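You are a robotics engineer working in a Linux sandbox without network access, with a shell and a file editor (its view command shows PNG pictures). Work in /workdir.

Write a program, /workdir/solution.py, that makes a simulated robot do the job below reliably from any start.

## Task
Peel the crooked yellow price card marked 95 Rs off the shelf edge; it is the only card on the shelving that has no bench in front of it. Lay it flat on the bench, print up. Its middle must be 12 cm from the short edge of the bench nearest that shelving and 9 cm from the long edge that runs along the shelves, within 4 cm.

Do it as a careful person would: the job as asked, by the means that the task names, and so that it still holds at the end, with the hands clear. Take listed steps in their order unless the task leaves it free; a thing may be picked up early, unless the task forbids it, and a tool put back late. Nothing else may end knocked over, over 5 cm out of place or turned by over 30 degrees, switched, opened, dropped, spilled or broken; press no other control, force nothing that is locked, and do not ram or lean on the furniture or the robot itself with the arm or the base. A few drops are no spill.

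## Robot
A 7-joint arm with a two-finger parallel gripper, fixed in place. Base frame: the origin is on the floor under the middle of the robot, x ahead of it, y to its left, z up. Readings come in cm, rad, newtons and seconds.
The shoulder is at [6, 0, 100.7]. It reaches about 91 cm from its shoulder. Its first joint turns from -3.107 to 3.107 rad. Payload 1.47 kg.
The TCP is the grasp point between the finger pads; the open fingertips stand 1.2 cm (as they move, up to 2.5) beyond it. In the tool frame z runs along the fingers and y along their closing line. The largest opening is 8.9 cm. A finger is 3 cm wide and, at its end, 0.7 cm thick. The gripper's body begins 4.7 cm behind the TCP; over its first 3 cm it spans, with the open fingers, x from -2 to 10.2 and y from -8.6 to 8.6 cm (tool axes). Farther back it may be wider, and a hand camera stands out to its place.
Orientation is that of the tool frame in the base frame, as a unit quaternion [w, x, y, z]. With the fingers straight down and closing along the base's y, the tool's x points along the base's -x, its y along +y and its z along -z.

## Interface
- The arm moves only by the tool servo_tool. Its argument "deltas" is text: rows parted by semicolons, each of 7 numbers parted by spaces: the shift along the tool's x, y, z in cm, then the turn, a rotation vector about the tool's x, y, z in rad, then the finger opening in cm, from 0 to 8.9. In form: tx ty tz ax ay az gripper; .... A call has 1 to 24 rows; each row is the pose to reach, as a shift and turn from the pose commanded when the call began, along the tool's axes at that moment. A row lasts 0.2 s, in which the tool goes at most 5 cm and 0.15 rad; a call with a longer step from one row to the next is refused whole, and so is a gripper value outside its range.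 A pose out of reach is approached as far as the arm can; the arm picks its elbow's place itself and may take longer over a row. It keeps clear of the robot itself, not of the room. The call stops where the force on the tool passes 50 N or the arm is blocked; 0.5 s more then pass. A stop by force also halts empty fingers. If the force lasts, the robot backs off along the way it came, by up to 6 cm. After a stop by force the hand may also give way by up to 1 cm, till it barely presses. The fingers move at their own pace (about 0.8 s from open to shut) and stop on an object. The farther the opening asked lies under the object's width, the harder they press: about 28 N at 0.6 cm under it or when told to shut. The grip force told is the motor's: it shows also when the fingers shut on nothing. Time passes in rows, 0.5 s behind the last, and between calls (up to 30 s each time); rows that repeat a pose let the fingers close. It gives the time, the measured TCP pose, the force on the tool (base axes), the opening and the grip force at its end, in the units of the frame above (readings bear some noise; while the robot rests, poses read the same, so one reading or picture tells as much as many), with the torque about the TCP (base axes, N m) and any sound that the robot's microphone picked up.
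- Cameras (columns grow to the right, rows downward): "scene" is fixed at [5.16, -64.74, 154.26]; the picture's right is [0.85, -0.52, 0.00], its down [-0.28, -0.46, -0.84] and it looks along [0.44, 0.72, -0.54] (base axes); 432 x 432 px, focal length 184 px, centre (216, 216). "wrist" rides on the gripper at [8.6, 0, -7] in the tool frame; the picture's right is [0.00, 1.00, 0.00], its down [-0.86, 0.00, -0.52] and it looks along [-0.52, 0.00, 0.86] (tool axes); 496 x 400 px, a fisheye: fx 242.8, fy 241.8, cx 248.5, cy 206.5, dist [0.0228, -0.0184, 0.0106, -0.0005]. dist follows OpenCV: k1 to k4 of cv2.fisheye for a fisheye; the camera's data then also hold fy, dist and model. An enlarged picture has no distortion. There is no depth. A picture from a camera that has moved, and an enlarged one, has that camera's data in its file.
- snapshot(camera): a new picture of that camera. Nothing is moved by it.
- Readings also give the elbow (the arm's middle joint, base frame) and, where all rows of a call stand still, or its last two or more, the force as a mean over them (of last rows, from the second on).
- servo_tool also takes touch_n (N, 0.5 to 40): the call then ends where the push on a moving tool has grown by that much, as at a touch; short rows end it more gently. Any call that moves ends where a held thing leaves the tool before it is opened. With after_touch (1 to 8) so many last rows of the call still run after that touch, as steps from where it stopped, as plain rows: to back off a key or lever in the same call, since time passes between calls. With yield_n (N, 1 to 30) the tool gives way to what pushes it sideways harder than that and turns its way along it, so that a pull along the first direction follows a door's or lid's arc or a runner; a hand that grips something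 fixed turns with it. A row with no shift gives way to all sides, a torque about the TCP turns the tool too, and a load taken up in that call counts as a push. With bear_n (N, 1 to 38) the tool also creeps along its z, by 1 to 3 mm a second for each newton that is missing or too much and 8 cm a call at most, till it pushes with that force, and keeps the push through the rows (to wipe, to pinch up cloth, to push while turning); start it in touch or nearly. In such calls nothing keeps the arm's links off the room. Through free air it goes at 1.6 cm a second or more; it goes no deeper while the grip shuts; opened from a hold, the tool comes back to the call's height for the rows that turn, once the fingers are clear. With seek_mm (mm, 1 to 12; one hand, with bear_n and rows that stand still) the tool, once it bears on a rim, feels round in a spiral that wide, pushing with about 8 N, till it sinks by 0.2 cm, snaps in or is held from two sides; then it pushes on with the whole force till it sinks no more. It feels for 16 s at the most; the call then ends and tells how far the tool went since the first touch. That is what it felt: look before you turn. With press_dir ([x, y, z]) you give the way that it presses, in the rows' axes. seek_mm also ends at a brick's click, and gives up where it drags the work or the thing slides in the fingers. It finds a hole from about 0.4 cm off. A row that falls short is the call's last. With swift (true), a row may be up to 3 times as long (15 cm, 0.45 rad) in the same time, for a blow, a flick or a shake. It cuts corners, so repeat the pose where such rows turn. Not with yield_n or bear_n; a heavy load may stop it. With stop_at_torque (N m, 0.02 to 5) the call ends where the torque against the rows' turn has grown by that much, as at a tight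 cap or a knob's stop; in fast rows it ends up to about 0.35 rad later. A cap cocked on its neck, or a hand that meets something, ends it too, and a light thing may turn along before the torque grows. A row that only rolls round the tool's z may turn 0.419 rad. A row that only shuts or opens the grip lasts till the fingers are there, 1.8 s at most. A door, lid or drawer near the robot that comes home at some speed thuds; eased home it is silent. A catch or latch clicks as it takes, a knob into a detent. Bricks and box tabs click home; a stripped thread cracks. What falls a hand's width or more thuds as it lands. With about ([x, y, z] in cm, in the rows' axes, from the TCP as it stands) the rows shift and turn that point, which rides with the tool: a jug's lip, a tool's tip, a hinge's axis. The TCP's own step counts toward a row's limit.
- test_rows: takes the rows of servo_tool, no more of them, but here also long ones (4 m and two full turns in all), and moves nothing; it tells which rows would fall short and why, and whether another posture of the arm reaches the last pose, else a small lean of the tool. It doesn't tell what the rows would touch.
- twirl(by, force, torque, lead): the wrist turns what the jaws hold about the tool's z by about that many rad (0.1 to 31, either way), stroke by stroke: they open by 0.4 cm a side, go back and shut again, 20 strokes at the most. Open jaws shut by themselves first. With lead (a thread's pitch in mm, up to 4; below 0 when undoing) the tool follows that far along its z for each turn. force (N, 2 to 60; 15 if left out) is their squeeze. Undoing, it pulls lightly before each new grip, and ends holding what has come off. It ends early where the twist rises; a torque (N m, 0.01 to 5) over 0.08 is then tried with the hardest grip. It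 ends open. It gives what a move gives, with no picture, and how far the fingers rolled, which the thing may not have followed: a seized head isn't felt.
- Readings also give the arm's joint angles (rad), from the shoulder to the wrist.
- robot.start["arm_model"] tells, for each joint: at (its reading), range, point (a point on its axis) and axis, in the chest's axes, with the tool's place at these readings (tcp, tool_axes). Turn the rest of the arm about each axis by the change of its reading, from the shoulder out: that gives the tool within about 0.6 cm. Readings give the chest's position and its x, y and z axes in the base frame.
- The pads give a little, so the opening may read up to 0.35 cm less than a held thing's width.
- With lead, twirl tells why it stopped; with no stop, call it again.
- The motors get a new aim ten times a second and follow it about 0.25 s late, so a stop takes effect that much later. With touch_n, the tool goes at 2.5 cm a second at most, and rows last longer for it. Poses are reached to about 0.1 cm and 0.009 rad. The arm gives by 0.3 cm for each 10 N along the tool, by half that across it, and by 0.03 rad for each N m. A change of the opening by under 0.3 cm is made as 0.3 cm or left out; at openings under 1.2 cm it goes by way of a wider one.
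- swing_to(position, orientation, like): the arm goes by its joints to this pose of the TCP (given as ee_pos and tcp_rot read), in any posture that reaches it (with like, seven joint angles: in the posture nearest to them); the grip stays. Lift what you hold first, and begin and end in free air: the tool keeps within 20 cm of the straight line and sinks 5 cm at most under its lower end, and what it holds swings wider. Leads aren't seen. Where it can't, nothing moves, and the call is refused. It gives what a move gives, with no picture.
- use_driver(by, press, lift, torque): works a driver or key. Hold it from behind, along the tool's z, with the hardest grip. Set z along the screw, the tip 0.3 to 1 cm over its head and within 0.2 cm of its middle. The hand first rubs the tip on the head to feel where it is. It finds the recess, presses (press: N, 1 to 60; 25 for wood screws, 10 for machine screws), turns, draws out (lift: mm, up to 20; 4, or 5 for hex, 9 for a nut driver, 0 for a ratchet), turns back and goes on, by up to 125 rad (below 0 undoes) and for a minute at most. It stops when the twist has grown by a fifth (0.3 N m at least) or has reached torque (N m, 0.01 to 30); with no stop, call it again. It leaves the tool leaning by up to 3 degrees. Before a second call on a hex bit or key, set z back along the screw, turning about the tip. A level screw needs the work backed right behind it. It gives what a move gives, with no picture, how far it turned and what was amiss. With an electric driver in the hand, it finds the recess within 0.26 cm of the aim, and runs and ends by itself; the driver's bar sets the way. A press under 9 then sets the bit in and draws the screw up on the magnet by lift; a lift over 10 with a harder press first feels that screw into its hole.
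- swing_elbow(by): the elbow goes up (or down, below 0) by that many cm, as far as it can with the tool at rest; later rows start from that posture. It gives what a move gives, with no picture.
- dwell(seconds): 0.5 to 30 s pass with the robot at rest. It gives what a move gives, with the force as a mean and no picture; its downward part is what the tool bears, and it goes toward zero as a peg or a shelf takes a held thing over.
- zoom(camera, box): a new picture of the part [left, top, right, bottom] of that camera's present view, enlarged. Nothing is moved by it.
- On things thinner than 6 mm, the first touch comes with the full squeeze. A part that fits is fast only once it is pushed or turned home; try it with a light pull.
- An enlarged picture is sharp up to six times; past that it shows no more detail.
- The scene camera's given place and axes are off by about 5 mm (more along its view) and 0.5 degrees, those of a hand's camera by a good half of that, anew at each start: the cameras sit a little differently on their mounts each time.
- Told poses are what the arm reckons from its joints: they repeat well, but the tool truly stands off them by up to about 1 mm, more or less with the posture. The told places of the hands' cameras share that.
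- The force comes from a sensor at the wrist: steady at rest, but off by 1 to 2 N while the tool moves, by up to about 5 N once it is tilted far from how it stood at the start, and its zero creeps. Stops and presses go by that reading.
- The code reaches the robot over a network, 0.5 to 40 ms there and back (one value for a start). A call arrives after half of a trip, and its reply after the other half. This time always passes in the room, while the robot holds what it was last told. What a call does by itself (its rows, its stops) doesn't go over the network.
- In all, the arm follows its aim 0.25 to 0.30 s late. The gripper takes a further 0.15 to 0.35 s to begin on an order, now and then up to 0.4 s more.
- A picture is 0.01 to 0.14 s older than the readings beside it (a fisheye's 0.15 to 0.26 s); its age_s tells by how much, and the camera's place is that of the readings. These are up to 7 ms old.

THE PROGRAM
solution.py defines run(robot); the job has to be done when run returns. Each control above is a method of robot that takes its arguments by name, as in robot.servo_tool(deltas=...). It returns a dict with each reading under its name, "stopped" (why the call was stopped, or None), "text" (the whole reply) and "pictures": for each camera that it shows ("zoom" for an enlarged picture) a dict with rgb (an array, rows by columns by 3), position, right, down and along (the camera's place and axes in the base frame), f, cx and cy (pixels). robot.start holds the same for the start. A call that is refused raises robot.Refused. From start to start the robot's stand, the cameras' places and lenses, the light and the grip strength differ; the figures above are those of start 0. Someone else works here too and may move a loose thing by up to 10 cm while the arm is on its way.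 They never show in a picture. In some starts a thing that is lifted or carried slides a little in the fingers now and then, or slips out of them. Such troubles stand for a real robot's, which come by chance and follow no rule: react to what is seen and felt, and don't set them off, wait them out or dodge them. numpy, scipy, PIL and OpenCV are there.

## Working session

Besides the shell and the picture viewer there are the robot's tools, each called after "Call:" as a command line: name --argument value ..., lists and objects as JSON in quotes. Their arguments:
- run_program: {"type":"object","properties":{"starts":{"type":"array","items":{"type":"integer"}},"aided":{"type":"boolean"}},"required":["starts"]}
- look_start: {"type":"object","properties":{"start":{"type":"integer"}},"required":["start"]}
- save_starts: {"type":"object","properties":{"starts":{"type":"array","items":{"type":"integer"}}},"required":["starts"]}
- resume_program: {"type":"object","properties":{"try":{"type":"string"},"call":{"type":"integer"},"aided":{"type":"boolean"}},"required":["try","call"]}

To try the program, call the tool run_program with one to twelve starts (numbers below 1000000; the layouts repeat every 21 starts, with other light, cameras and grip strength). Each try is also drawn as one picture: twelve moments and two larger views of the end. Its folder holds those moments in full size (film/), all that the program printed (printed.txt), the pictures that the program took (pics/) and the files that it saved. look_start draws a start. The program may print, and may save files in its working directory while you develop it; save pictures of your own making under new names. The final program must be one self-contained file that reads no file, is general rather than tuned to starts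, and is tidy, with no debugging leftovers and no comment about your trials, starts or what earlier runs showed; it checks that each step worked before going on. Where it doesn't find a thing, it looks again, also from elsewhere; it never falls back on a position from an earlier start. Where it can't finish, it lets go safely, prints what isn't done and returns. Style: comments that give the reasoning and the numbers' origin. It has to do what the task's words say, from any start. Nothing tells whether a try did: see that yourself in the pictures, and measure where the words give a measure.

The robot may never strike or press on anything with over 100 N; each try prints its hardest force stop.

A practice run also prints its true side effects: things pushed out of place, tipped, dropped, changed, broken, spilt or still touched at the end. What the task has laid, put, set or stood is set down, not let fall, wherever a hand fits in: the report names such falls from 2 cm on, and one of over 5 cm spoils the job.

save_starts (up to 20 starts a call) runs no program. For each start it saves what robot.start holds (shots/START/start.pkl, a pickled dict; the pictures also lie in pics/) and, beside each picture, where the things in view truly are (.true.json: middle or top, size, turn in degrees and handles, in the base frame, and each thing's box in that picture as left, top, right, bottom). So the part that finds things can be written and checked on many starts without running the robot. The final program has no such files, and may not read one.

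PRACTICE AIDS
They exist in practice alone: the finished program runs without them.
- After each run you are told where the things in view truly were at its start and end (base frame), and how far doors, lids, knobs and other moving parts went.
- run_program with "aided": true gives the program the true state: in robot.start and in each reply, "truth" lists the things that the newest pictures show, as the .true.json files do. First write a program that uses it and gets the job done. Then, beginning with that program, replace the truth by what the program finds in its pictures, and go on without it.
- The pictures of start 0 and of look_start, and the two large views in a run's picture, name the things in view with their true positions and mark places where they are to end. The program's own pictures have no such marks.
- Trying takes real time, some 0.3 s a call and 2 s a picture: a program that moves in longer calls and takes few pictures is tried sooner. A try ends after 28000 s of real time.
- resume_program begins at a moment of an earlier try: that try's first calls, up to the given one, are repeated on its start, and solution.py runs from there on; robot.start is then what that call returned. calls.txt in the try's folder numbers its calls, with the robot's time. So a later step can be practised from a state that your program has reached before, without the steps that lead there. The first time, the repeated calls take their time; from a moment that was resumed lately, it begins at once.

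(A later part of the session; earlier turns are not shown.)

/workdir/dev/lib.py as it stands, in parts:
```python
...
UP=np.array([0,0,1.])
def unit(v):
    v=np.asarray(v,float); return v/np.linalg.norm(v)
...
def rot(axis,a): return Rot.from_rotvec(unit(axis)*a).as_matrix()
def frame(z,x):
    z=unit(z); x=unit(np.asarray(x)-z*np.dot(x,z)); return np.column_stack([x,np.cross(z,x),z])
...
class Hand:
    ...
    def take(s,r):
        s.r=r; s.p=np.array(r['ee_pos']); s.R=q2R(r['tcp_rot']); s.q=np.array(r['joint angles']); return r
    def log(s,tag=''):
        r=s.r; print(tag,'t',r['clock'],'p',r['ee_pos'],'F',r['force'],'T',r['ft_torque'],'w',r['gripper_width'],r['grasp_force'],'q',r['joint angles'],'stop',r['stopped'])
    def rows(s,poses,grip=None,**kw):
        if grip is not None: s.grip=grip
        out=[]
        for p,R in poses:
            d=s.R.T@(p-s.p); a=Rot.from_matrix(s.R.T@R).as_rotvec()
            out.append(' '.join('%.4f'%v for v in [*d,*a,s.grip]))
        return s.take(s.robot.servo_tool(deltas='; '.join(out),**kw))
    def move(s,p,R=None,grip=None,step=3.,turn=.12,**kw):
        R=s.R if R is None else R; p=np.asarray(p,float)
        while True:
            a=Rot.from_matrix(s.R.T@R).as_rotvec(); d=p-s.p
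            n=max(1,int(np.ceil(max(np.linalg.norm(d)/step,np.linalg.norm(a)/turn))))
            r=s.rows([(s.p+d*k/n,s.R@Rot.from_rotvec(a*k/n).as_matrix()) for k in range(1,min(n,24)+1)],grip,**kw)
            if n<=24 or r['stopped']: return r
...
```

Call:
run_program --starts '[5]' --aided true

```text
start 5: the program ran to its end; ended at 24 s after 27 calls; force stops 0; side effects: card end is still touched; card end doesn't lie flat; picture: runs/007_start5/film.png
truly, at the start (base frame, cm): price card middle [60.6, 31.3, 125.3], turned -45.0 degrees; pricing bench top top [101.1, -47.4, 80.0], turned -45.0 degrees; spray bottle trigger middle [42.3, -12.2, 102.5], turned to -0.0 degrees (shut 0.0, open 20.0); spray bottle middle [45.6, -13.8, 93.5], turned -25.0 degrees; sponge middle [56.6, -24.0, 81.6]
truly, at the end (base frame, cm): price card middle [56.1, 26.3, 125.3], turned -20.0 degrees; pricing bench top top [101.1, -47.4, 80.0], turned -45.0 degrees; toilet cleaner bottle middle [62.8, 41.2, 138.8], turned -39.0 degrees; nozzle cap middle [59.1, 47.9, 110.8], turned -35.0 degrees; toilet cleaner bottle middle [73.1, 32.5, 138.8], turned -37.0 degrees; toilet cleaner bottle middle [60.3, 47.1, 100.0], turned -35.0 degrees; nozzle cap middle [61.7, 42.1, 149.6], turned -39.0 degrees; nozzle cap middle [71.9, 33.4, 149.6], turned -37.0 degrees; bleach bottle middle [92.2, 14.1, 140.8], turned -31.0 degrees
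truly, parts that move: spray bottle trigger turns from 0 (shut) to 20 (open) degrees: -0 at the start, -0 to -0 on the way, -0 at the end
, -1.5, 1.8] T [0.06, 0.19, 0.14] w 2.45 0.0 q [1.098, 0.668, -0.073, 1.431, -1.855, 1.997, -1.175] stop None
in t 11.0 p [58.88, 33.12, 121.77] F [0.1, -1.2, 2.1] T [0.1, 0.21, 0.11] w 2.45 0.1 q [1.033, 0.597, -0.112, 1.466, -1.894, 1.894, -1.18] stop None
shut t 12.8 p [58.81, 33.04, 121.68] F [-2.8, -3.7, 2.0] T [0.17, 0.13, 0.16] w 0.07 22.9 q [1.033, 0.597, -0.11, 1.47, -1.892, 1.897, -1.173] stop None
peel 1 t 13.9 p [58.57, 32.85, 121.72] F [-1.0, -2.7, 2.2] T [0.14, 0.17, -0.01] w 0.07 22.4 q [1.035, 0.541, -0.108, 1.546, -1.909, 1.866, -1.131] stop None
peel 2 t 14.8 p [58.35, 32.51, 121.69] F [-1.1, -2.7, 2.3] T [0.11, 0.16, 0.0] w 0.07 23.0 q [1.035, 0.487, -0.106, 1.627, -1.93, 1.834, -1.094] stop None
[{'name': 'price card', 'centre': [60.3, 31.0, 125.3], 'size': [9.8, 7.2, 0.1], 'yaw': -40.0, 'tilt': 90, 'foot_top_z': [119.8, 130.8]}]
peel 3 t 15.9 p [58.04, 32.25, 121.7] F [-0.8, -2.5, 2.4] T [0.15, 0.21, -0.04] w 0.07 23.6 q [1.035, 0.436, -0.106, 1.698, -1.953, 1.803, -1.052] stop None
peel 4 t 17.0 p [57.9, 31.83, 121.69] F [-2.1, -2.7, 2.4] T [0.17, 0.21, -0.08] w 0.07 22.5 q [1.031, 0.384, -0.106, 1.77, -1.981, 1.768, -1.012] stop None
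[{'name': 'price card', 'centre': [60.0, 30.5, 125.2], 'size': [9.8, 7.2, 0.1], 'yaw': -34.0, 'tilt': 90, 'foot_top_z': [119.8, 130.7]}]
peel 5 t 18.0 p [57.71, 31.53, 121.66] F [-2.3, -3.6, 2.3] T [0.16, 0.19, -0.13] w 0.07 23.4 q [1.028, 0.337, -0.108, 1.833, -2.011, 1.735, -0.97] stop None
peel 6 t 19.0 p [57.56, 31.23, 121.69] F [-2.8, -3.9, 2.1] T [0.17, 0.16, -0.18] w 0.07 22.6 q [1.025, 0.295, -0.11, 1.885, -2.035, 1.7, -0.949] stop None
[{'name': 'price card', 'centre': [59.7, 30.0, 125.2], 'size': [9.8, 7.2, 0.1], 'yaw': -29.0, 'tilt': 90, 'foot_top_z': [119.8, 130.7]}]
peel 7 t 20.0 p [57.36, 30.88, 121.65] F [-3.4, -5.0, 2.7] T [0.21, 0.26, -0.19] w 0.07 23.7 q [1.019, 0.244, -0.113, 1.95, -2.075, 1.663, -0.908] stop None
peel 8 t 21.0 p [57.2, 30.53, 121.6] F [-4.4, -6.0, 2.7] T [0.26, 0.2, -0.36] w 0.12 23.5 q [1.012, 0.201, -0.119, 2.009, -2.122, 1.628, -0.86] stop None
[{'name': 'price card', 'centre': [59.5, 29.6, 125.1], 'size': [9.8, 7.2, 0.1], 'yaw': -22.0, 'tilt': 91, 'foot_top_z': [119.6, 130.6]}]
away t 23.6 p [53.83, 27.19, 121.73] F [0.1, -1.1, 2.8] T [0.03, 0.36, 0.15] w 0.07 23.6 q [1.019, 0.038, -0.106, 2.206, -2.138, 1.655, -0.841] stop None
[{'name': 'price card', 'centre': [56.1, 26.3, 125.3], 'size': [9.8, 7.2, 0.1], 'yaw': -20.0, 'tilt': 90, 'foot_top_z': [119.8, 130.8]}]
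```

```bash
cd /workdir; head -c 2500 runs/007_start5/printed.txt; cat > dev/mont.py <<'E'
import sys,glob,cv2,numpy as np,os
# usage: mont.py out cols size files...
out,cols,size=sys.argv[1],int(sys.argv[2]),int(sys.argv[3]); ims=[]
for f in sys.argv[4:]:
    im=cv2.imread(f); s=size/max(im.shape[:2]); im=cv2.resize(im,None,fx=s,fy=s,interpolation=cv2.INTER_AREA if s<1 else cv2.INTER_CUBIC)
    c=np.zeros((size,size,3),np.uint8); c[:im.shape[0],:im.shape[1]]=im[:size,:size]
    cv2.putText(c,'/'.join(f.split('/')[-3:]).replace('pics/','').replace('.png',''),(4,14),0,.45,(0,0,255),1); ims.append(c)
while len(ims)%cols: ims.append(np.zeros_like(ims[0]))
cv2.imwrite(out,np.vstack([np.hstack(ims[i:i+cols]) for i in range(0,len(ims),cols)]))
E
python3 dev/mont.py dev/m.png 4 440 $(ls runs/007_start5/pics/*.png | tail -n +3)
```

```text
up t 1.6 p [39.15, -0.92, 122.01] F [-0.3, 0.1, -0.1] T [-0.01, -0.04, 0.0] w 8.88 0.0 q [1.52, -0.768, -0.754, 1.604, -0.571, 2.07, -2.515] stop None
[ 1.35719231  0.08708158 -0.16171357  2.25197623 -1.67466777  2.17939676
 -0.94274774] 7.279234877347898e-06
TEST {'stopped': None, 'text': 'every row is in reach', 'every row is in reach': '', 'pictures': {}}
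side t 6.0 p [40.9, 22.71, 118.87] F [0.3, -1.4, 2.2] T [0.09, 0.19, 0.11] w 8.88 0.1 q [1.162, 0.084, 0.04, 2.257, -1.686, 2.192, -0.948] stop None
pre t 8.0 p [55.15, 36.7, 118.88] F [0.0, -1.5, 1.8] T [0.06, 0.19, 0.14] w 2.45 0.0 q [1.098, 0.668, -0.073, 1.431, -1.855, 1.997, -1.175] stop None
in t 11.0 p [58.88, 33.12, 121.77] F [0.1, -1.2, 2.1] T [0.1, 0.21, 0.11] w 2.45 0.1 q [1.033, 0.597, -0.112, 1.466, -1.894, 1.894, -1.18] stop None
shut t 12.8 p [58.81, 33.04, 121.68] F [-2.8, -3.7, 2.0] T [0.17, 0.13, 0.16] w 0.07 22.9 q [1.033, 0.597, -0.11, 1.47, -1.892, 1.897, -1.173] stop None
peel 1 t 13.9 p [58.57, 32.85, 121.72] F [-1.0, -2.7, 2.2] T [0.14, 0.17, -0.01] w 0.07 22.4 q [1.035, 0.541, -0.108, 1.546, -1.909, 1.866, -1.131] stop None
peel 2 t 14.8 p [58.35, 32.51, 121.69] F [-1.1, -2.7, 2.3] T [0.11, 0.16, 0.0] w 0.07 23.0 q [1.035, 0.487, -0.106, 1.627, -1.93, 1.834, -1.094] stop None
[{'name': 'price card', 'centre': [60.3, 31.0, 125.3], 'size': [9.8, 7.2, 0.1], 'yaw': -40.0, 'tilt': 90, 'foot_top_z': [119.8, 130.8]}]
peel 3 t 15.9 p [58.04, 32.25, 121.7] F [-0.8, -2.5, 2.4] T [0.15, 0.21, -0.04] w 0.07 23.6 q [1.035, 0.436, -0.106, 1.698, -1.953, 1.803, -1.052] stop None
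peel 4 t 17.0 p [57.9, 31.83, 121.69] F [-2.1, -2.7, 2.4] T [0.17, 0.21, -0.08] w 0.07 22.5 q [1.031, 0.384, -0.106, 1.77, -1.981, 1.768, -1.012] stop None
[{'name': 'price card', 'centre': [60.0, 30.5, 125.2], 'size': [9.8, 7.2, 0.1], 'yaw': -34.0, 'tilt': 90, 'foot_top_z': [119.8, 130.7]}]
peel 5 t 18.0 p [57.71, 31.53, 121.66] F [-2.3, -3.6, 2.3] T [0.16, 0.19, -0.13] w 0.07 23.4 q [1.028, 0.337, -0.108, 1.833, -2.011, 1.735, -0.97] stop None
peel 6 t 19.0 p [57.56, 31.23, 121.69] F [-2.8, -3.9, 2.1] T [0.17, 0.16, -0.18] w 0.07 22.6 q [1.025, 0.295, -0.11, 1.885, -2.035, 1.7, -0.949] stop None
[{'name': 'price card', 'centre': [59.7, 30.0, 125.2], 'size': [9.8, 7.2, 0.1], 'yaw': -29.0, 'tilt': 90, 'foot_top_z': [119.8, 130.7]}]
peel 7 t 20.0 p [57.36, 30.88, 121.65] F [-3.4, -5.0, 2.7] T [0.21, 0.26, -0.19] w 0.07 23.7 q [1.019, 0.244, -0.113, 1.95, -2.075, 1.663, -0.908] stop None
peel 8 t 21.0 p [57.2, 30.53, 12
```

View /workdir/dev/m.png

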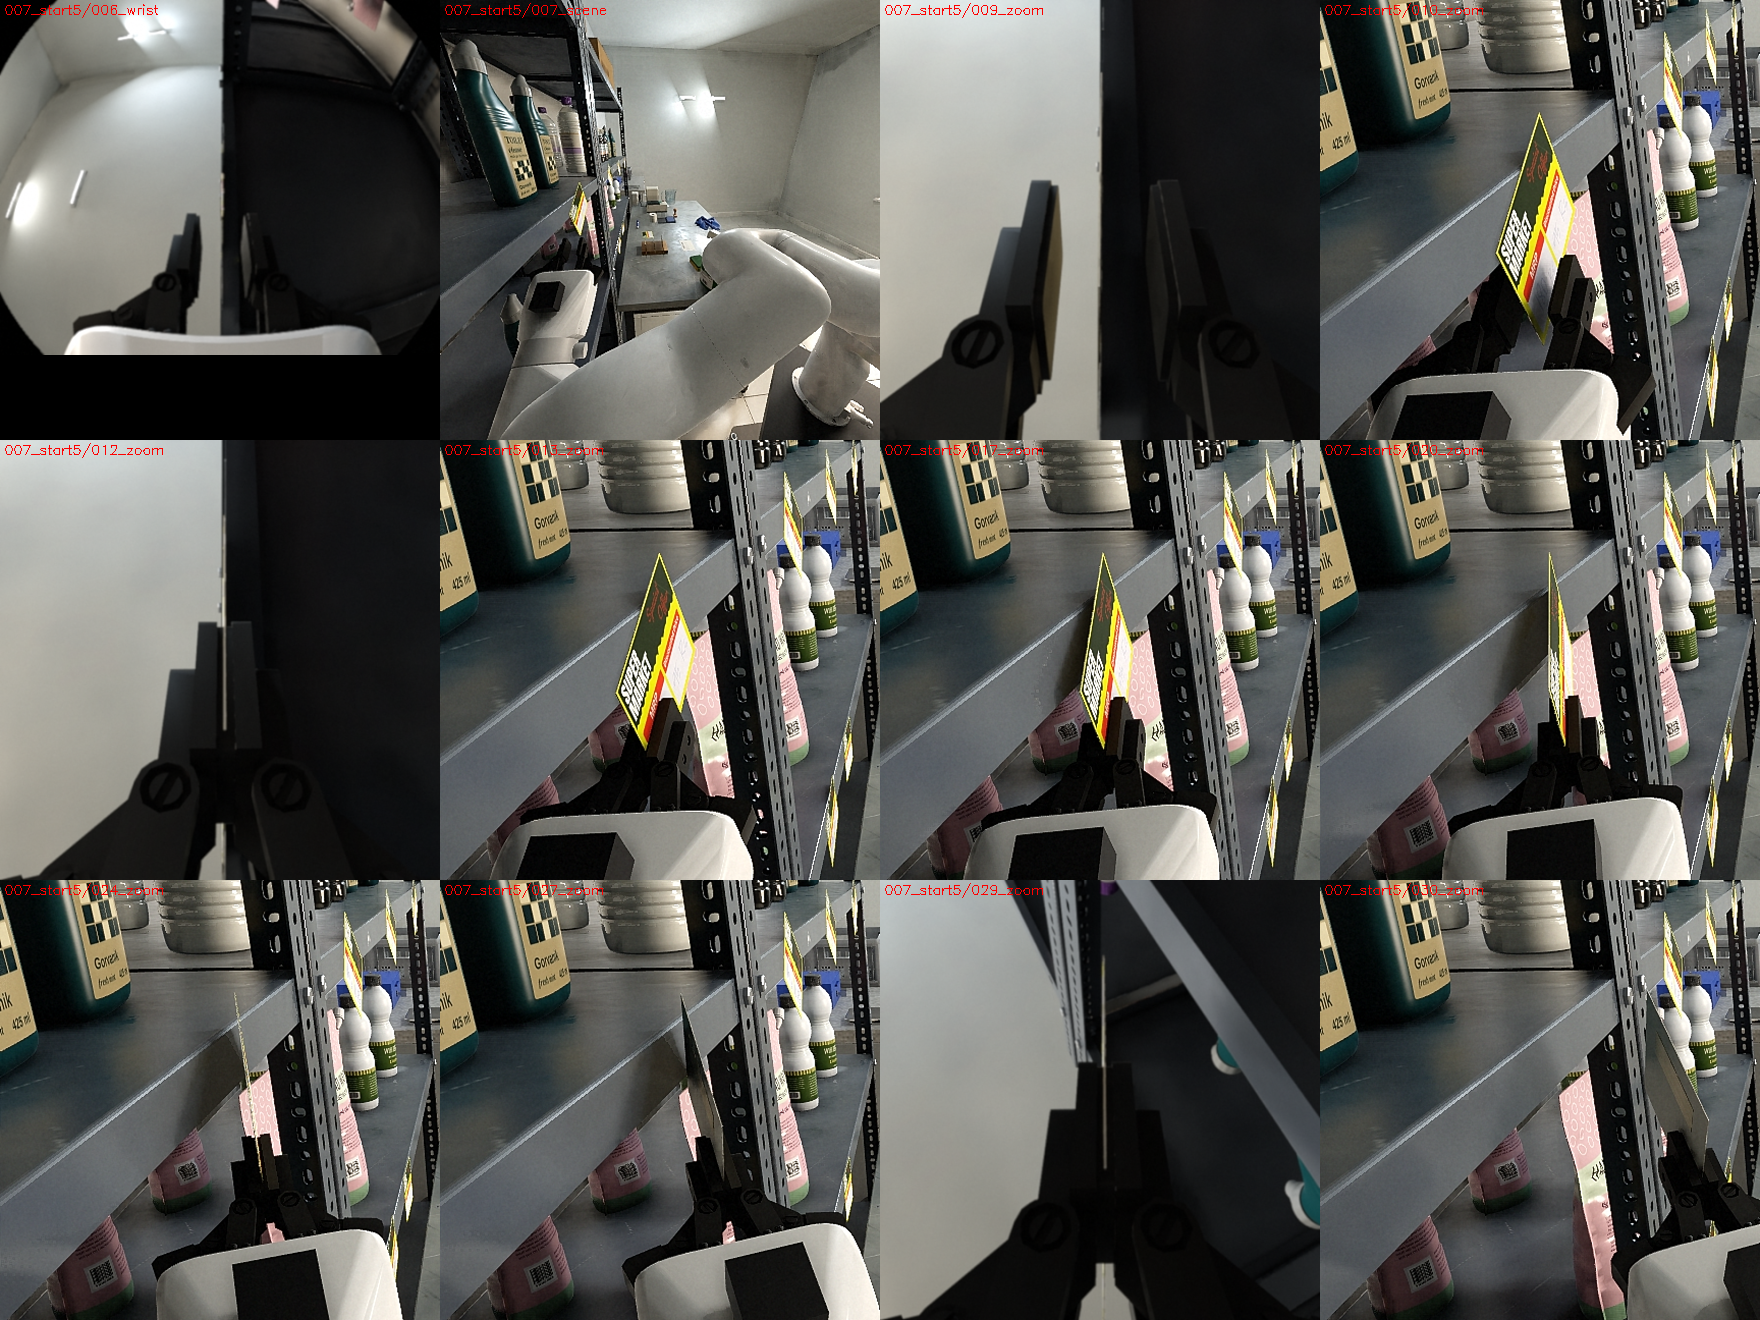

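```bash
cd /workdir; cat > dev/e3.py <<'E'
def zscene(robot,c,w=50):
    pic=robot.start['pictures']['scene'] if 'scene' in robot.start['pictures'] else robot.snapshot(camera='scene')['pictures']['scene']
    d=c-pic['position']; x=pic['cx']+pic['f']*d@pic['right']/(d@pic['along']); y=pic['cy']+pic['f']*d@pic['down']/(d@pic['along'])
    x=np.clip(x,w,432-w); y=np.clip(y,w,432-w)
    r=robot.zoom(camera='scene',box=[int(x-w),int(y-w),int(x+w),int(y+w)])
    print('     ',[(t['centre'],t['yaw'],t['tilt'],t['foot_top_z']) for t in r['truth'] if 'card' in t['name']][:1])
def run(robot):
    h=Hand(robot)
    c=np.array([t for t in robot.start['truth'] if t['name']=='price card' and t['centre'][2]>120][0]['centre'])
    u=unit([1,-1,0]); n=unit([1,1,0])
    h.move(np.r_[h.p[:2],122]); h.log('up')
    a=np.radians(28); z=u*np.cos(a)+UP*np.sin(a); v=-u*np.sin(a)+UP*np.cos(a)
    R=frame(z,-UP)
    g=c-z*(4.9-0.3)-v*2.0
    h.move(g-z*6-n*15,R); h.log("side")
    h.move(g-z*6,grip=2.5); h.log('pre')
    h.move(g,step=1,touch_n=4); h.log('in')
    h.rows([(h.p,h.R)]*2,grip=0); h.log('shut')
    piv=c+u*7; p0,R0=h.p.copy(),h.R.copy()
    h.rows([(piv+rot(UP,np.radians(k))@(p0-piv),rot(UP,np.radians(k))@R0) for k in range(1,16)]); h.log('peel')
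    h.move(h.p-n*10,step=1); h.log('away')
    zscene(robot,c,36)
    goal=c+u*26.35-n*12; goal[2]=80
    th=np.radians(30); z=u*np.cos(th)-UP*np.sin(th); R=frame(z,-n)
    far=goal+u*4.9-n*2.0
    p=far-z*9.5
    h.move(p+UP*8,R); h.log('over'); zscene(robot,goal,36)
    h.move(p+UP*1); h.log('low')
    h.move(p-UP*.5,step=.2,touch_n=1.5); h.log('touch'); zscene(robot,goal,36)
    robot.snapshot(camera='wrist')
    h.rows([(h.p,h.R)]*2,grip=1.5); h.log('open'); zscene(robot,goal,36)
    h.rows([(h.p,h.R)]*2,grip=4); h.log('open'); zscene(robot,goal,36)
    robot.snapshot(camera='wrist')
    tip=h.p+h.R@[0,2.0,2.2]; p0,R0=h.p.copy(),h.R.copy(); print('tip',tip)
    Q=rot(n,np.radians(20)); tip2=np.r_[tip[:2],81.0]
    h.move(tip2+Q@(p0-tip),Q@R0,step=.5,turn=.04); h.log('steep'); zscene(robot,goal,36)
    for k in range(3):
        h.move(h.p-u*1.5,step=.4); h.log('back'); zscene(robot,goal,36)
    h.move(h.p+UP*12); h.log('up'); zscene(robot,goal,36)
    robot.snapshot(camera='wrist')
E
cat dev/lib.py dev/e3.py > solution.py
```

```text
(no output)
```

Call:
run_program --starts '[0]' --aided true

```text
start 0: the program ran to its end; ended at 36 s after 30 calls; force stops 0; side effects: card end is still touched; card end doesn't lie flat; picture: runs/008_start0/film.png
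truly, at the start (base frame, cm): price card middle [57.0, 27.8, 125.3], turned -45.0 degrees; pricing bench top top [97.6, -50.9, 80.0], turned -45.0 degrees; toilet cleaner bottle middle [56.7, 43.6, 100.0], turned -35.0 degrees; toilet cleaner bottle middle [59.3, 37.7, 138.8], turned -39.0 degrees; toilet cleaner bottle middle [45.4, 52.9, 138.8], turned -42.0 degrees; bath cleaner bottle middle [33.7, 63.9, 100.0], turned -48.0 degrees; toilet cleaner bottle middle [69.5, 29.0, 138.8], turned -37.0 degrees; nozzle cap middle [58.2, 38.6, 149.6], turned -39.0 degrees; bleach bottle middle [55.7, 57.4, 140.8], turned -15.0 degrees; bath cleaner bottle middle [45.0, 68.8, 100.0], turned -37.0 degrees; spray bottle trigger middle [38.8, -15.8, 102.5], turned to -0.0 degrees (shut 0.0, open 20.0)
truly, at the end (base frame, cm): price card middle [62.9, 3.5, 90.8], turned -62.0 degrees; pricing bench top top [97.6, -50.9, 80.0], turned -45.0 degrees; spray bottle middle [42.1, -17.3, 93.5], turned -25.0 degrees; hand wash pouch middle [90.7, 6.9, 103.1], turned -43.0 degrees; spray bottle trigger middle [38.8, -15.8, 102.5], turned to -0.0 degrees (shut 0.0, open 20.0); sponge middle [53.0, -27.6, 81.6]; price card middle [93.3, -8.5, 86.8], turned -45.0 degrees; blank price card middle [85.0, -21.0, 84.4], turned -45.0 degrees; price card middle [81.5, -24.5, 84.4], turned -45.0 degrees; price card middle [78.0, -28.1, 84.4], turned -45.0 degrees; card block middle [81.3, -24.7, 81.3], turned -45.0 degrees; toilet cleaner bottle middle [56.7, 43.6, 100.0], turned -35.0 degrees; price card middle [88.7, -3.9, 125.5], turned -45.0 degrees
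truly, parts that move: spray bottle trigger turns from 0 (shut) to 20 (open) degrees: -0 at the start, -0 to -0 on the way, -0 at the end
 [-0.26, -0.11, 0.03] w 0.07 22.9 q [0.531, 0.18, 0.475, 2.082, -2.065, 1.876, -0.967] stop None
away t 17.8 p [46.05, 20.76, 121.31] F [-0.1, -0.8, -1.8] T [-0.29, -0.14, 0.04] w 0.07 23.2 q [0.532, -0.161, 0.482, 2.424, -1.918, 1.808, -0.89] stop None
      [([48.7, 19.2, 125.3], -30.0, 90, [119.8, 130.7])]
over t 21.6 p [63.35, 1.67, 92.71] F [-0.6, -0.2, -0.9] T [-0.12, -0.11, 0.04] w 0.07 23.1 q [0.229, 0.222, 0.042, 2.149, -1.517, 0.86, -2.506] stop None
      [([67.6, 0.3, 90.4], -46.0, 30, [87.9, 92.9])]
low t 22.8 p [63.38, 1.66, 85.74] F [-0.5, -0.4, -0.9] T [-0.1, -0.12, 0.06] w 0.07 23.3 q [0.239, 0.375, 0.03, 2.135, -1.644, 0.862, -2.316] stop None
touch t 24.8 p [63.37, 1.67, 84.82] F [-0.7, -0.4, -0.8] T [-0.12, -0.16, 0.08] w 0.07 23.5 q [0.243, 0.398, 0.03, 2.131, -1.658, 0.864, -2.293] stop stopped in row 7: the force on the tool changed by as much as was asked; the commanded pose now lies on the row's line, as far along as the tool got
      [([67.6, 0.3, 82.5], -46.0, 30, [80.0, 85.0])]
open t 26.2 p [63.37, 1.67, 84.82] F [-0.5, -0.4, -1.1] T [-0.12, -0.11, 0.06] w 1.49 0.2 q [0.241, 0.398, 0.03, 2.131, -1.658, 0.864, -2.293] stop None
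      [([67.5, 0.4, 82.2], -46.0, 26, [80.0, 84.3])]
open t 27.6 p [63.37, 1.67, 84.82] F [-0.6, -0.5, -1.1] T [-0.1, -0.12, 0.08] w 3.99 0.1 q [0.241, 0.398, 0.03, 2.131, -1.658, 0.864, -2.293] stop None
      [([67.1, 0.7, 81.6], -46.0, 19, [80.0, 83.3])]
tip [64.01125843  1.03799211 81.98638859]
steep t 30.1 p [64.08, 0.99, 84.05] F [-0.4, -0.3, -0.7] T [-0.03, -0.09, 0.04] w 3.99 0.0 q [0.066, 0.382, 0.073, 2.061, -1.236, 0.602, -2.766] stop None
      [([67.6, 0.3, 81.5], -46.0, 18, [80.0, 83.1])]
back t 31.5 p [63.0, 1.98, 83.95] F [-0.4, -0.4, -0.6] T [-0.01, -0.07, 0.03] w 3.99 0.1 q [0.084, 0.361, 0.082, 2.093, -1.241, 0.614, -2.737] stop None
      [([66.4, 1.1, 81.5], -49.0, 17, [80.0, 83.0])]
back t 32.9 p [62.0, 3.04, 83.97] F [-0.3, -0.6, -0.5] T [0.02, -0.07, 0.05] w 3.99 0.0 q [0.099, 0.34, 0.093, 2.121, -1.241, 0.63, -2.712] stop None
      [([65.4, 1.8, 81.5], -52.0, 17, [80.0, 83.0])]
back t 34.2 p [60.88, 4.1, 83.97] F [-0.2, -0.5, -0.8] T [-0.01, -0.07, 0.03] w 3.99 0.0 q [0.117, 0.319, 0.105, 2.15, -1.237, 0.646, -2.69] stop None
      [([64.2, 2.6, 81.5], -54.0, 17, [80.0, 83.0])]
up t 35.7 p [60.88, 4.03, 96.0] F [-0.1, -0.2, -0.9] T [-0.07, -0.08, 0.01] w 3.99 0.1 q [0.086, 0.087, 0.161, 2.117, -0.923, 0.777, -3.051] stop None
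      [([62.9, 3.5, 90.8], -62.0, 50, [86.6, 95.0])]
```

```bash
cd /workdir; head -n 6 runs/008_start0/printed.txt; cat runs/008_start0/calls.txt | tr '\n' ';'; python3 dev/mont.py dev/m.png 4 440 $(ls runs/008_start0/pics/*.png | tail -n +3)
```

```text
up t 1.4 p [38.37, 27.4, 121.98] F [0.1, 0.0, -0.3] T [0.0, 0.0, 0.0] w 8.88 0.0 q [0.7, -0.052, 0.002, 1.36, 0.0, 1.833, -2.44] stop None
side t 5.6 p [40.41, 23.23, 118.62] F [0.2, -1.0, -1.9] T [-0.36, -0.12, 0.0] w 8.88 0.1 q [0.625, 0.117, 0.616, 2.246, -1.707, 2.26, -0.953] stop None
pre t 7.2 p [51.14, 33.7, 118.57] F [-0.3, -1.0, -1.7] T [-0.35, -0.08, 0.05] w 2.48 0.1 q [0.71, 0.56, 0.485, 1.693, -2.053, 2.255, -1.164] stop None
in t 10.1 p [54.78, 29.95, 121.41] F [-0.1, -0.7, -1.5] T [-0.33, -0.08, 0.02] w 2.48 0.0 q [0.623, 0.464, 0.45, 1.738, -2.068, 2.128, -1.168] stop None
shut t 11.7 p [54.75, 30.04, 121.34] F [-0.3, -0.9, -1.6] T [-0.32, -0.1, 0.01] w 0.07 23.2 q [0.625, 0.468, 0.452, 1.735, -2.066, 2.129, -1.166] stop None
peel t 15.2 p [53.14, 27.86, 121.34] F [-0.1, -0.6, -1.5] T [-0.26, -0.11, 0.03] w 0.07 22.9 q [0.531, 0.18, 0.475, 2.082, -2.065, 1.876, -0.967] stop None
1 1.4 s servo_tool;2 5.6 s servo_tool;3 7.2 s servo_tool;4 10.1 s servo_tool;5 11.7 s servo_tool;6 15.2 s servo_tool;7 17.8 s servo_tool;8 17.8 s zoom;9 21.6 s servo_tool;10 21.6 s zoom;11 22.8 s servo_tool;12 24.8 s servo_tool;13 24.8 s zoom;14 24.8 s snapshot;15 26.2 s servo_tool;16 26.2 s zoom;17 27.6 s servo_tool;18 27.6 s zoom;19 27.7 s snapshot;20 30.1 s servo_tool;21 30.1 s zoom;22 31.5 s servo_tool;23 31.5 s zoom;24 32.9 s servo_tool;25 32.9 s zoom;26 34.2 s servo_tool;27 34.3 s zoom;28 35.7 s servo_tool;29 35.7 s zoom;30 35.7 s snapshot;
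```

View /workdir/dev/m.png

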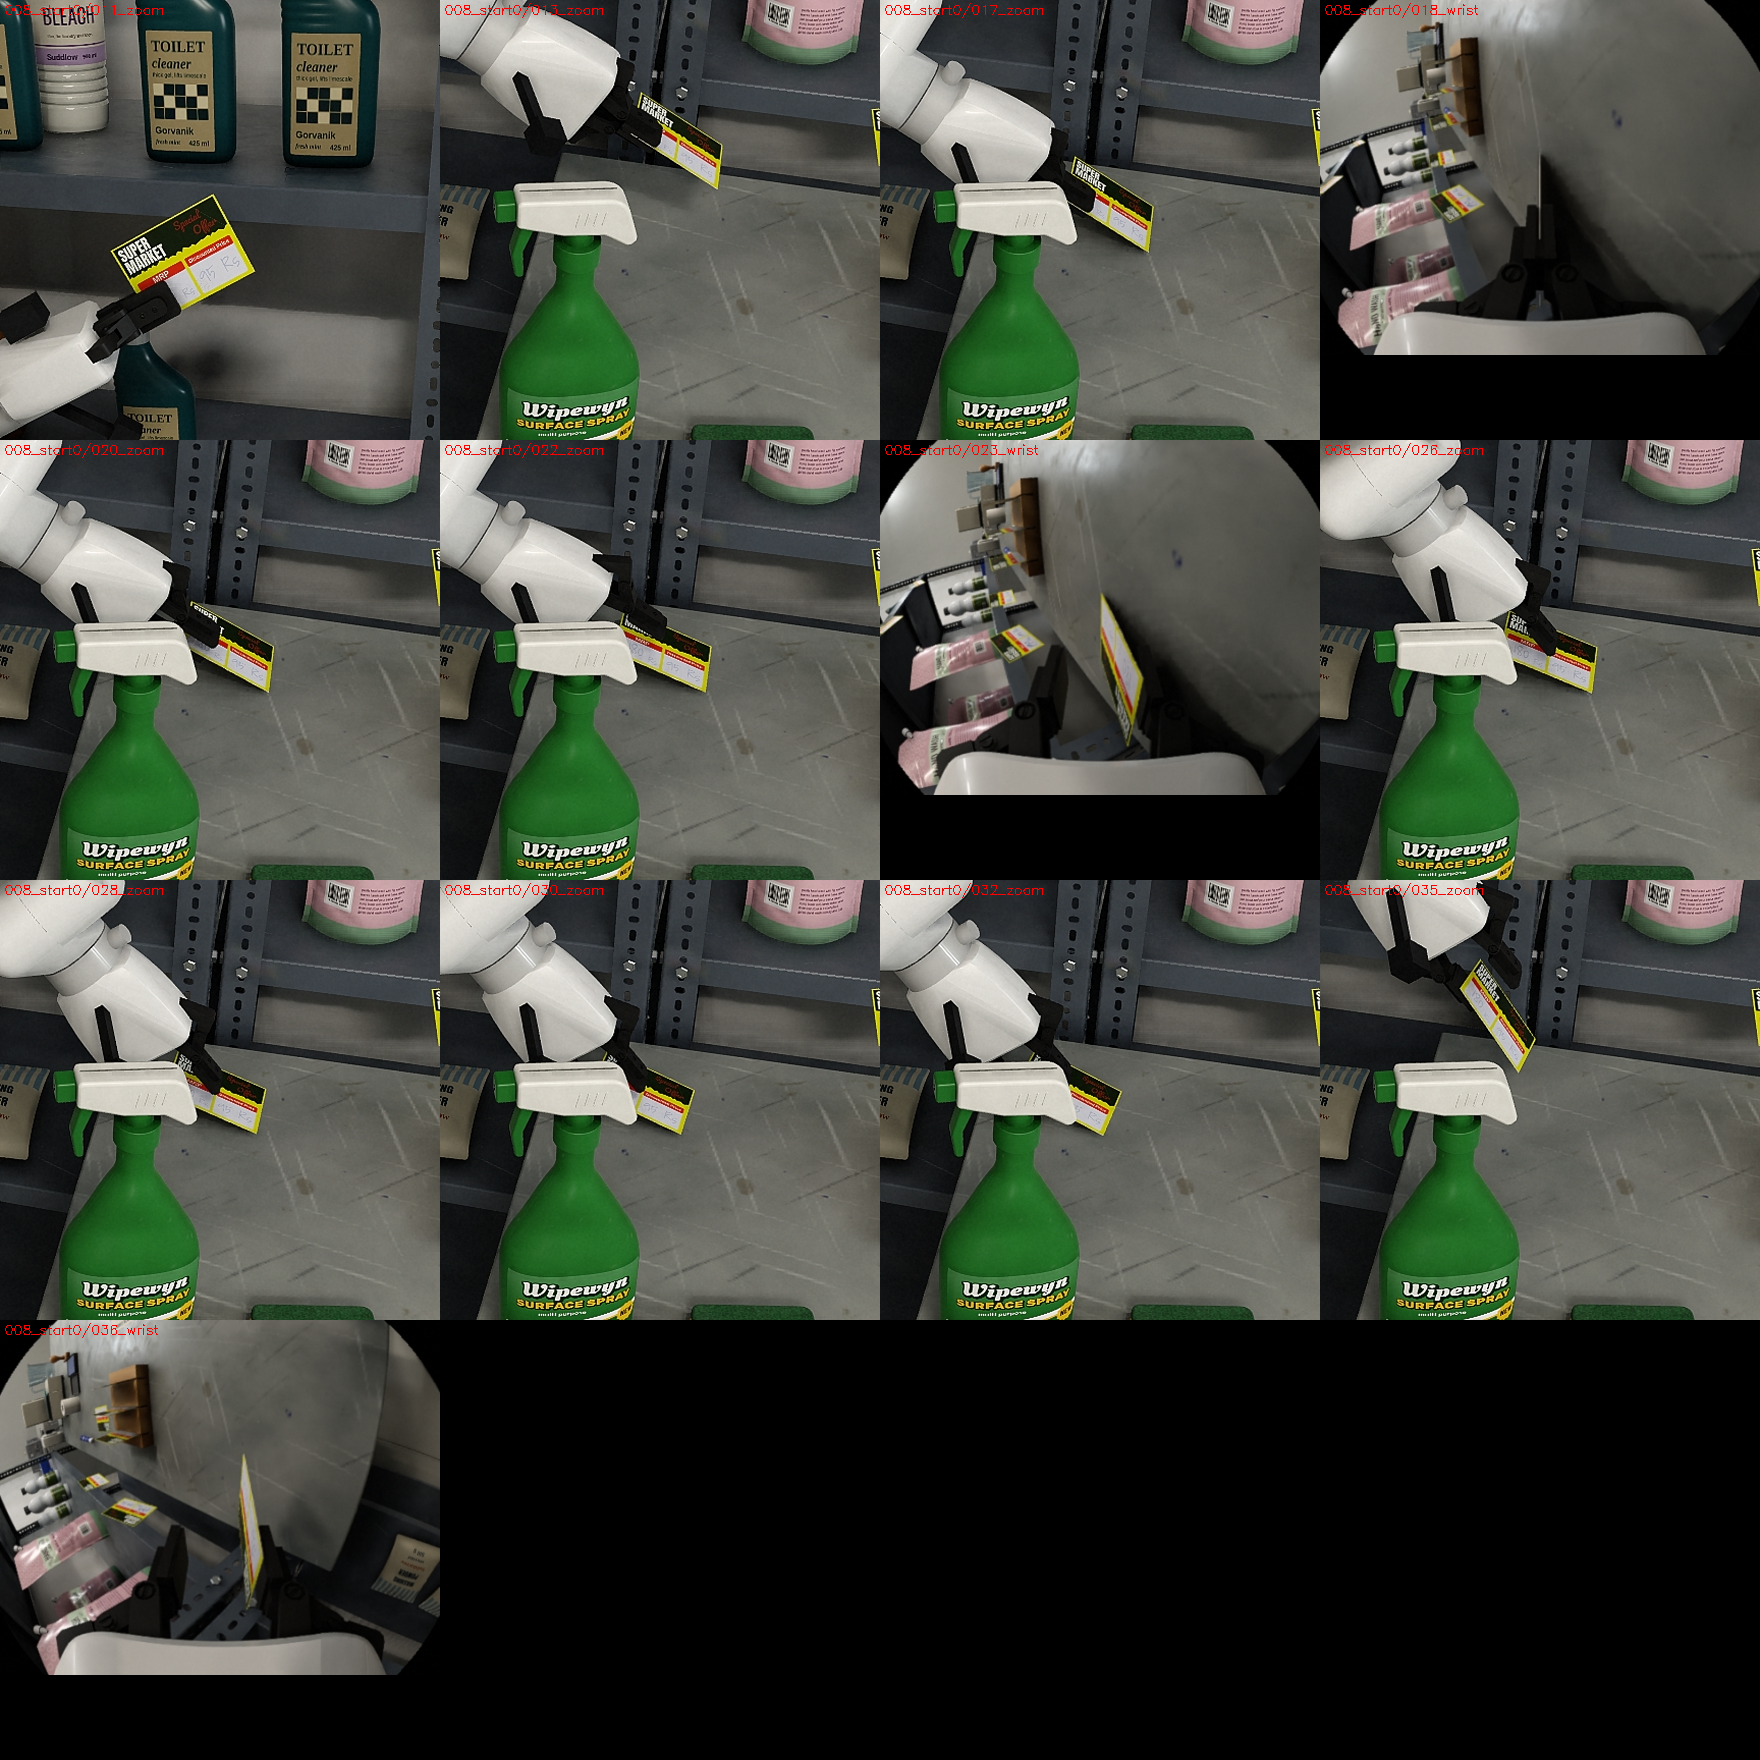

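```bash
cd /workdir; cat > dev/e4.py <<'E'
class Hand2(Hand):
    def __init__(s,robot):
        s.robot=robot; s.take(robot.start); s.grip=0
def run(robot):
    h=Hand2(robot)
    u=unit([1,-1,0]); n=unit([1,1,0])
    pic=robot.snapshot(camera='scene')['pictures']['scene']
    def zs(c,w):
        d=c-pic['position']; x=pic['cx']+pic['f']*d@pic['right']/(d@pic['along']); y=pic['cy']+pic['f']*d@pic['down']/(d@pic['along'])
        robot.zoom(camera='scene',box=[int(x-w),int(y-w),int(x+w),int(y+w)])
    h.move(h.p-n*3,rot(UP,np.radians(25))@h.R); h.log(); zs(h.p+h.R[:,2]*3,36)
    h.move(h.p,rot(UP,np.radians(20))@h.R); h.log(); zs(h.p+h.R[:,2]*3,36)
    h.move(h.p-u*12+UP*3,rot(UP,np.radians(15))@h.R); h.log(); zs(h.p+h.R[:,2]*3,40)
    robot.snapshot(camera='scene')
E
cat dev/lib.py dev/e4.py > solution.py
```

```text
(no output)
```

Call:
resume_program --try "007_start5" --call 25 --aided true

```text
start 5: the program ran to its end; ended at 28 s after 8 calls; force stops 0; side effects: card end is still touched; card end doesn't lie flat; picture: runs/009_start5/film.png
truly, at the start (base frame, cm): price card middle [60.6, 31.3, 125.3], turned -45.0 degrees; pricing bench top top [101.1, -47.4, 80.0], turned -45.0 degrees; spray bottle trigger middle [42.3, -12.2, 102.5], turned to -0.0 degrees (shut 0.0, open 20.0); spray bottle middle [45.6, -13.8, 93.5], turned -25.0 degrees; sponge middle [56.6, -24.0, 81.6]
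truly, at the end (base frame, cm): price card middle [45.1, 35.1, 128.2], turned 39.0 degrees; pricing bench top top [101.1, -47.4, 80.0], turned -45.0 degrees; toilet cleaner bottle middle [62.8, 41.2, 138.8], turned -39.0 degrees; nozzle cap middle [59.1, 47.9, 110.8], turned -35.0 degrees; toilet cleaner bottle middle [48.9, 56.4, 138.8], turned -42.0 degrees; nozzle cap middle [61.7, 42.1, 149.6], turned -39.0 degrees; toilet cleaner bottle middle [73.1, 32.5, 138.8], turned -37.0 degrees; toilet cleaner bottle middle [60.3, 47.1, 100.0], turned -35.0 degrees; nozzle cap middle [47.9, 57.4, 149.6], turned -42.0 degrees; toilet cleaner bottle middle [38.0, 68.1, 138.8], turned -49.0 degrees; nozzle cap middle [71.9, 33.4, 149.6], turned -37.0 degrees; nozzle cap middle [47.4, 73.2, 110.8], turned -37.0 degrees; bottle cap middle [59.3, 61.0, 152.1], turned -15.0 degrees; nozzle cap middle [37.0, 69.2, 149.6], turned -49.0 degrees
truly, parts that move: spray bottle trigger turns from 0 (shut) to 20 (open) degrees: -0 at the start, -0 to -0 on the way, -0 at the end
 t 25.0 p [51.7, 25.02, 121.73] F [-0.1, -1.0, 3.3] T [-0.13, 0.46, 0.14] w 0.07 23.1 q [0.93, -0.298, -0.185, 2.515, -2.576, 1.323, -0.564] stop None
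 t 26.3 p [51.67, 25.06, 121.77] F [-0.4, -0.9, 3.6] T [-0.29, 0.48, 0.1] w 0.07 23.2 q [0.812, -0.387, -0.258, 2.55, -3.06, 1.107, -0.182] stop None
 t 27.9 p [43.22, 33.63, 124.68] F [-0.6, 0.0, 3.6] T [-0.34, 0.43, -0.03] w 0.07 23.4 q [0.211, -0.553, 0.496, 2.543, -3.049, 0.963, 0.195] stop None
```

```bash
cd /workdir; python3 dev/mont.py dev/m.png 3 600 $(ls runs/009_start5/pics/*zoom.png | tail -n 3)
```

```text
(no output)
```

View /workdir/dev/m.png

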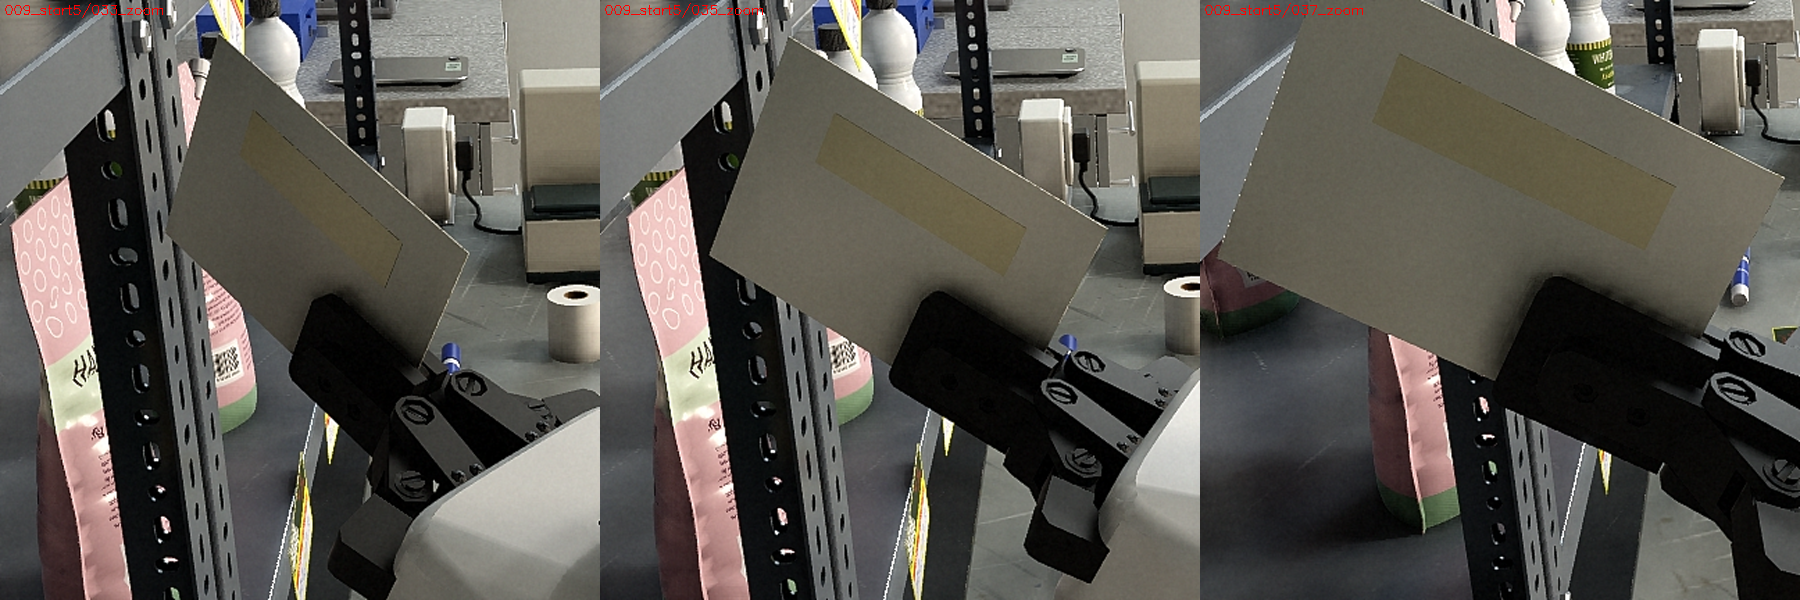

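```bash
cd /workdir; cat >> dev/lib.py <<'E'
class Hand2(Hand):
    def __init__(s,robot,grip):
        s.robot=robot; s.take(robot.start); s.grip=grip; s.pic=robot.snapshot(camera='scene')['pictures']['scene']
def zs(h,c,w=36):
    if not hasattr(h,'pic'): h.pic=h.robot.start['pictures']['scene']
    pic=h.pic
    d=c-pic['position']; x=pic['cx']+pic['f']*d@pic['right']/(d@pic['along']); y=pic['cy']+pic['f']*d@pic['down']/(d@pic['along'])
    x=np.clip(x,w,432-w); y=np.clip(y,w,432-w)
    r=h.robot.zoom(camera='scene',box=[int(x-w),int(y-w),int(x+w),int(y+w)]); tell(h,r)
def tell(h,r=None):
    r=h.r if r is None else r
    for t in r['truth']:
        if t['name']=='price card':
            print('      card',t['centre'],t['yaw'],t['tilt'],t['foot_top_z'],'in tool',np.round(h.R.T@(t['centre']-h.p),2)); break
E
cat > dev/e5.py <<'E'
def run(robot):
    h=Hand2(robot,4)
    u=unit([1,-1,0]); n=unit([1,1,0])
    robot.zoom(camera='wrist',box=[240,220,340,350]); zs(h,h.p,20)
    h.move(h.p-UP*4,grip=8); h.log(); robot.zoom(camera='wrist',box=[280,220,400,350]); zs(h,h.p,20)
    h.move(h.p+UP*3,rot(n,np.radians(-20))@h.R); h.log();  robot.zoom(camera='wrist',box=[280,220,400,350]); zs(h,h.p,20)
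    h.move(h.p,rot(n,np.radians(-25))@h.R); h.log();  robot.zoom(camera='wrist',box=[280,220,400,350]); zs(h,h.p,20)
    h.move(h.p,rot(h.R[:,2],np.radians(50))@h.R); h.log();  robot.zoom(camera='wrist',box=[280,220,400,350]); zs(h,h.p,20)
    h.move(h.p,rot(h.R[:,2],np.radians(50))@h.R); h.log();  robot.zoom(camera='wrist',box=[280,220,400,350]); zs(h,h.p,20)
E
cat dev/lib.py dev/e5.py > solution.py
```

```text
(no output)
```

Call:
resume_program --try "008_start0" --call 28 --aided true

```text
start 0: the program ran to its end; ended at 44 s after 18 calls; force stops 0; side effects: card end is still touched; card end doesn't lie flat; picture: runs/010_start0/film.png
truly, at the start (base frame, cm): price card middle [57.0, 27.8, 125.3], turned -45.0 degrees; pricing bench top top [97.6, -50.9, 80.0], turned -45.0 degrees; toilet cleaner bottle middle [56.7, 43.6, 100.0], turned -35.0 degrees; toilet cleaner bottle middle [59.3, 37.7, 138.8], turned -39.0 degrees; toilet cleaner bottle middle [45.4, 52.9, 138.8], turned -42.0 degrees; bath cleaner bottle middle [33.7, 63.9, 100.0], turned -48.0 degrees; toilet cleaner bottle middle [69.5, 29.0, 138.8], turned -37.0 degrees; nozzle cap middle [58.2, 38.6, 149.6], turned -39.0 degrees; bleach bottle middle [55.7, 57.4, 140.8], turned -15.0 degrees; bath cleaner bottle middle [45.0, 68.8, 100.0], turned -37.0 degrees; spray bottle trigger middle [38.8, -15.8, 102.5], turned to -0.0 degrees (shut 0.0, open 20.0)
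truly, at the end (base frame, cm): price card middle [63.2, 8.3, 88.2], turned 98.0 degrees; pricing bench top top [97.6, -50.9, 80.0], turned -45.0 degrees; spray bottle middle [42.1, -17.3, 93.5], turned -25.0 degrees; hand wash pouch middle [90.7, 6.9, 103.1], turned -43.0 degrees; spray bottle trigger middle [38.8, -15.8, 102.5], turned to -0.0 degrees (shut 0.0, open 20.0); sponge middle [53.0, -27.6, 81.6]; price card middle [93.3, -8.5, 86.8], turned -45.0 degrees; blank price card middle [85.0, -21.0, 84.4], turned -45.0 degrees; price card middle [81.5, -24.5, 84.4], turned -45.0 degrees; card block middle [81.3, -24.7, 81.3], turned -45.0 degrees; price card middle [78.0, -28.1, 84.4], turned -45.0 degrees; toilet cleaner bottle middle [56.7, 43.6, 100.0], turned -35.0 degrees; price card middle [88.7, -3.9, 125.5], turned -45.0 degrees
truly, parts that move: spray bottle trigger turns from 0 (shut) to 20 (open) degrees: -0 at the start, -0 to -0 on the way, -0 at the end
      card [62.9, 3.5, 90.8] -62.0 50 [86.6, 95.0] in tool [-1.04  1.95  5.17]
 t 37.3 p [60.92, 4.05, 92.01] F [-0.5, -0.6, -0.5] T [0.01, -0.09, 0.07] w 7.99 0.0 q [0.089, 0.154, 0.148, 2.143, -1.019, 0.723, -2.941] stop None
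      card [61.4, 5.0, 86.2] -62.0 50 [82.0, 90.4] in tool [-1.02  3.97  4.26]
 t 38.5 p [60.92, 4.06, 95.03] F [-0.4, -0.6, -1.1] T [-0.09, -0.11, 0.06] w 7.99 0.1 q [0.195, 0.131, 0.155, 2.203, -1.447, 0.927, -2.541] stop None
      card [62.9, 3.6, 89.4] -58.0 29 [86.7, 92.2] in tool [-1.05  4.01  4.32]
 t 40.0 p [60.96, 4.03, 95.03] F [-0.5, -0.6, -1.2] T [-0.19, -0.1, 0.07] w 7.99 0.0 q [0.321, 0.293, 0.164, 2.246, -1.799, 1.36, -2.176] stop None
      card [64.4, 2.0, 90.7] -57.0 4 [90.2, 91.2] in tool [-1.01  3.95  4.25]
 t 42.2 p [60.92, 4.02, 94.98] F [-0.3, -0.7, -1.4] T [-0.22, -0.13, 0.06] w 7.99 0.1 q [0.307, 0.297, 0.182, 2.248, -1.805, 1.37, -1.297] stop None
      card [61.1, 4.4, 85.7] 136.0 81 [80.0, 91.3] in tool [6.83 6.26 0.66]
 t 44.4 p [60.92, 4.02, 94.99] F [-0.2, -0.6, -1.4] T [-0.21, -0.1, 0.03] w 7.99 0.1 q [0.288, 0.295, 0.199, 2.248, -1.805, 1.368, -0.431] stop None
      card [63.2, 8.3, 88.2] 98.0 93 [82.2, 94.3] in tool [ 7.59  3.38 -0.78]
```

```bash
cd /workdir; python3 dev/mont.py dev/m.png 4 400 $(ls runs/010_start0/pics/*zoom.png | tail -n 12)
```

```text
(no output)
```

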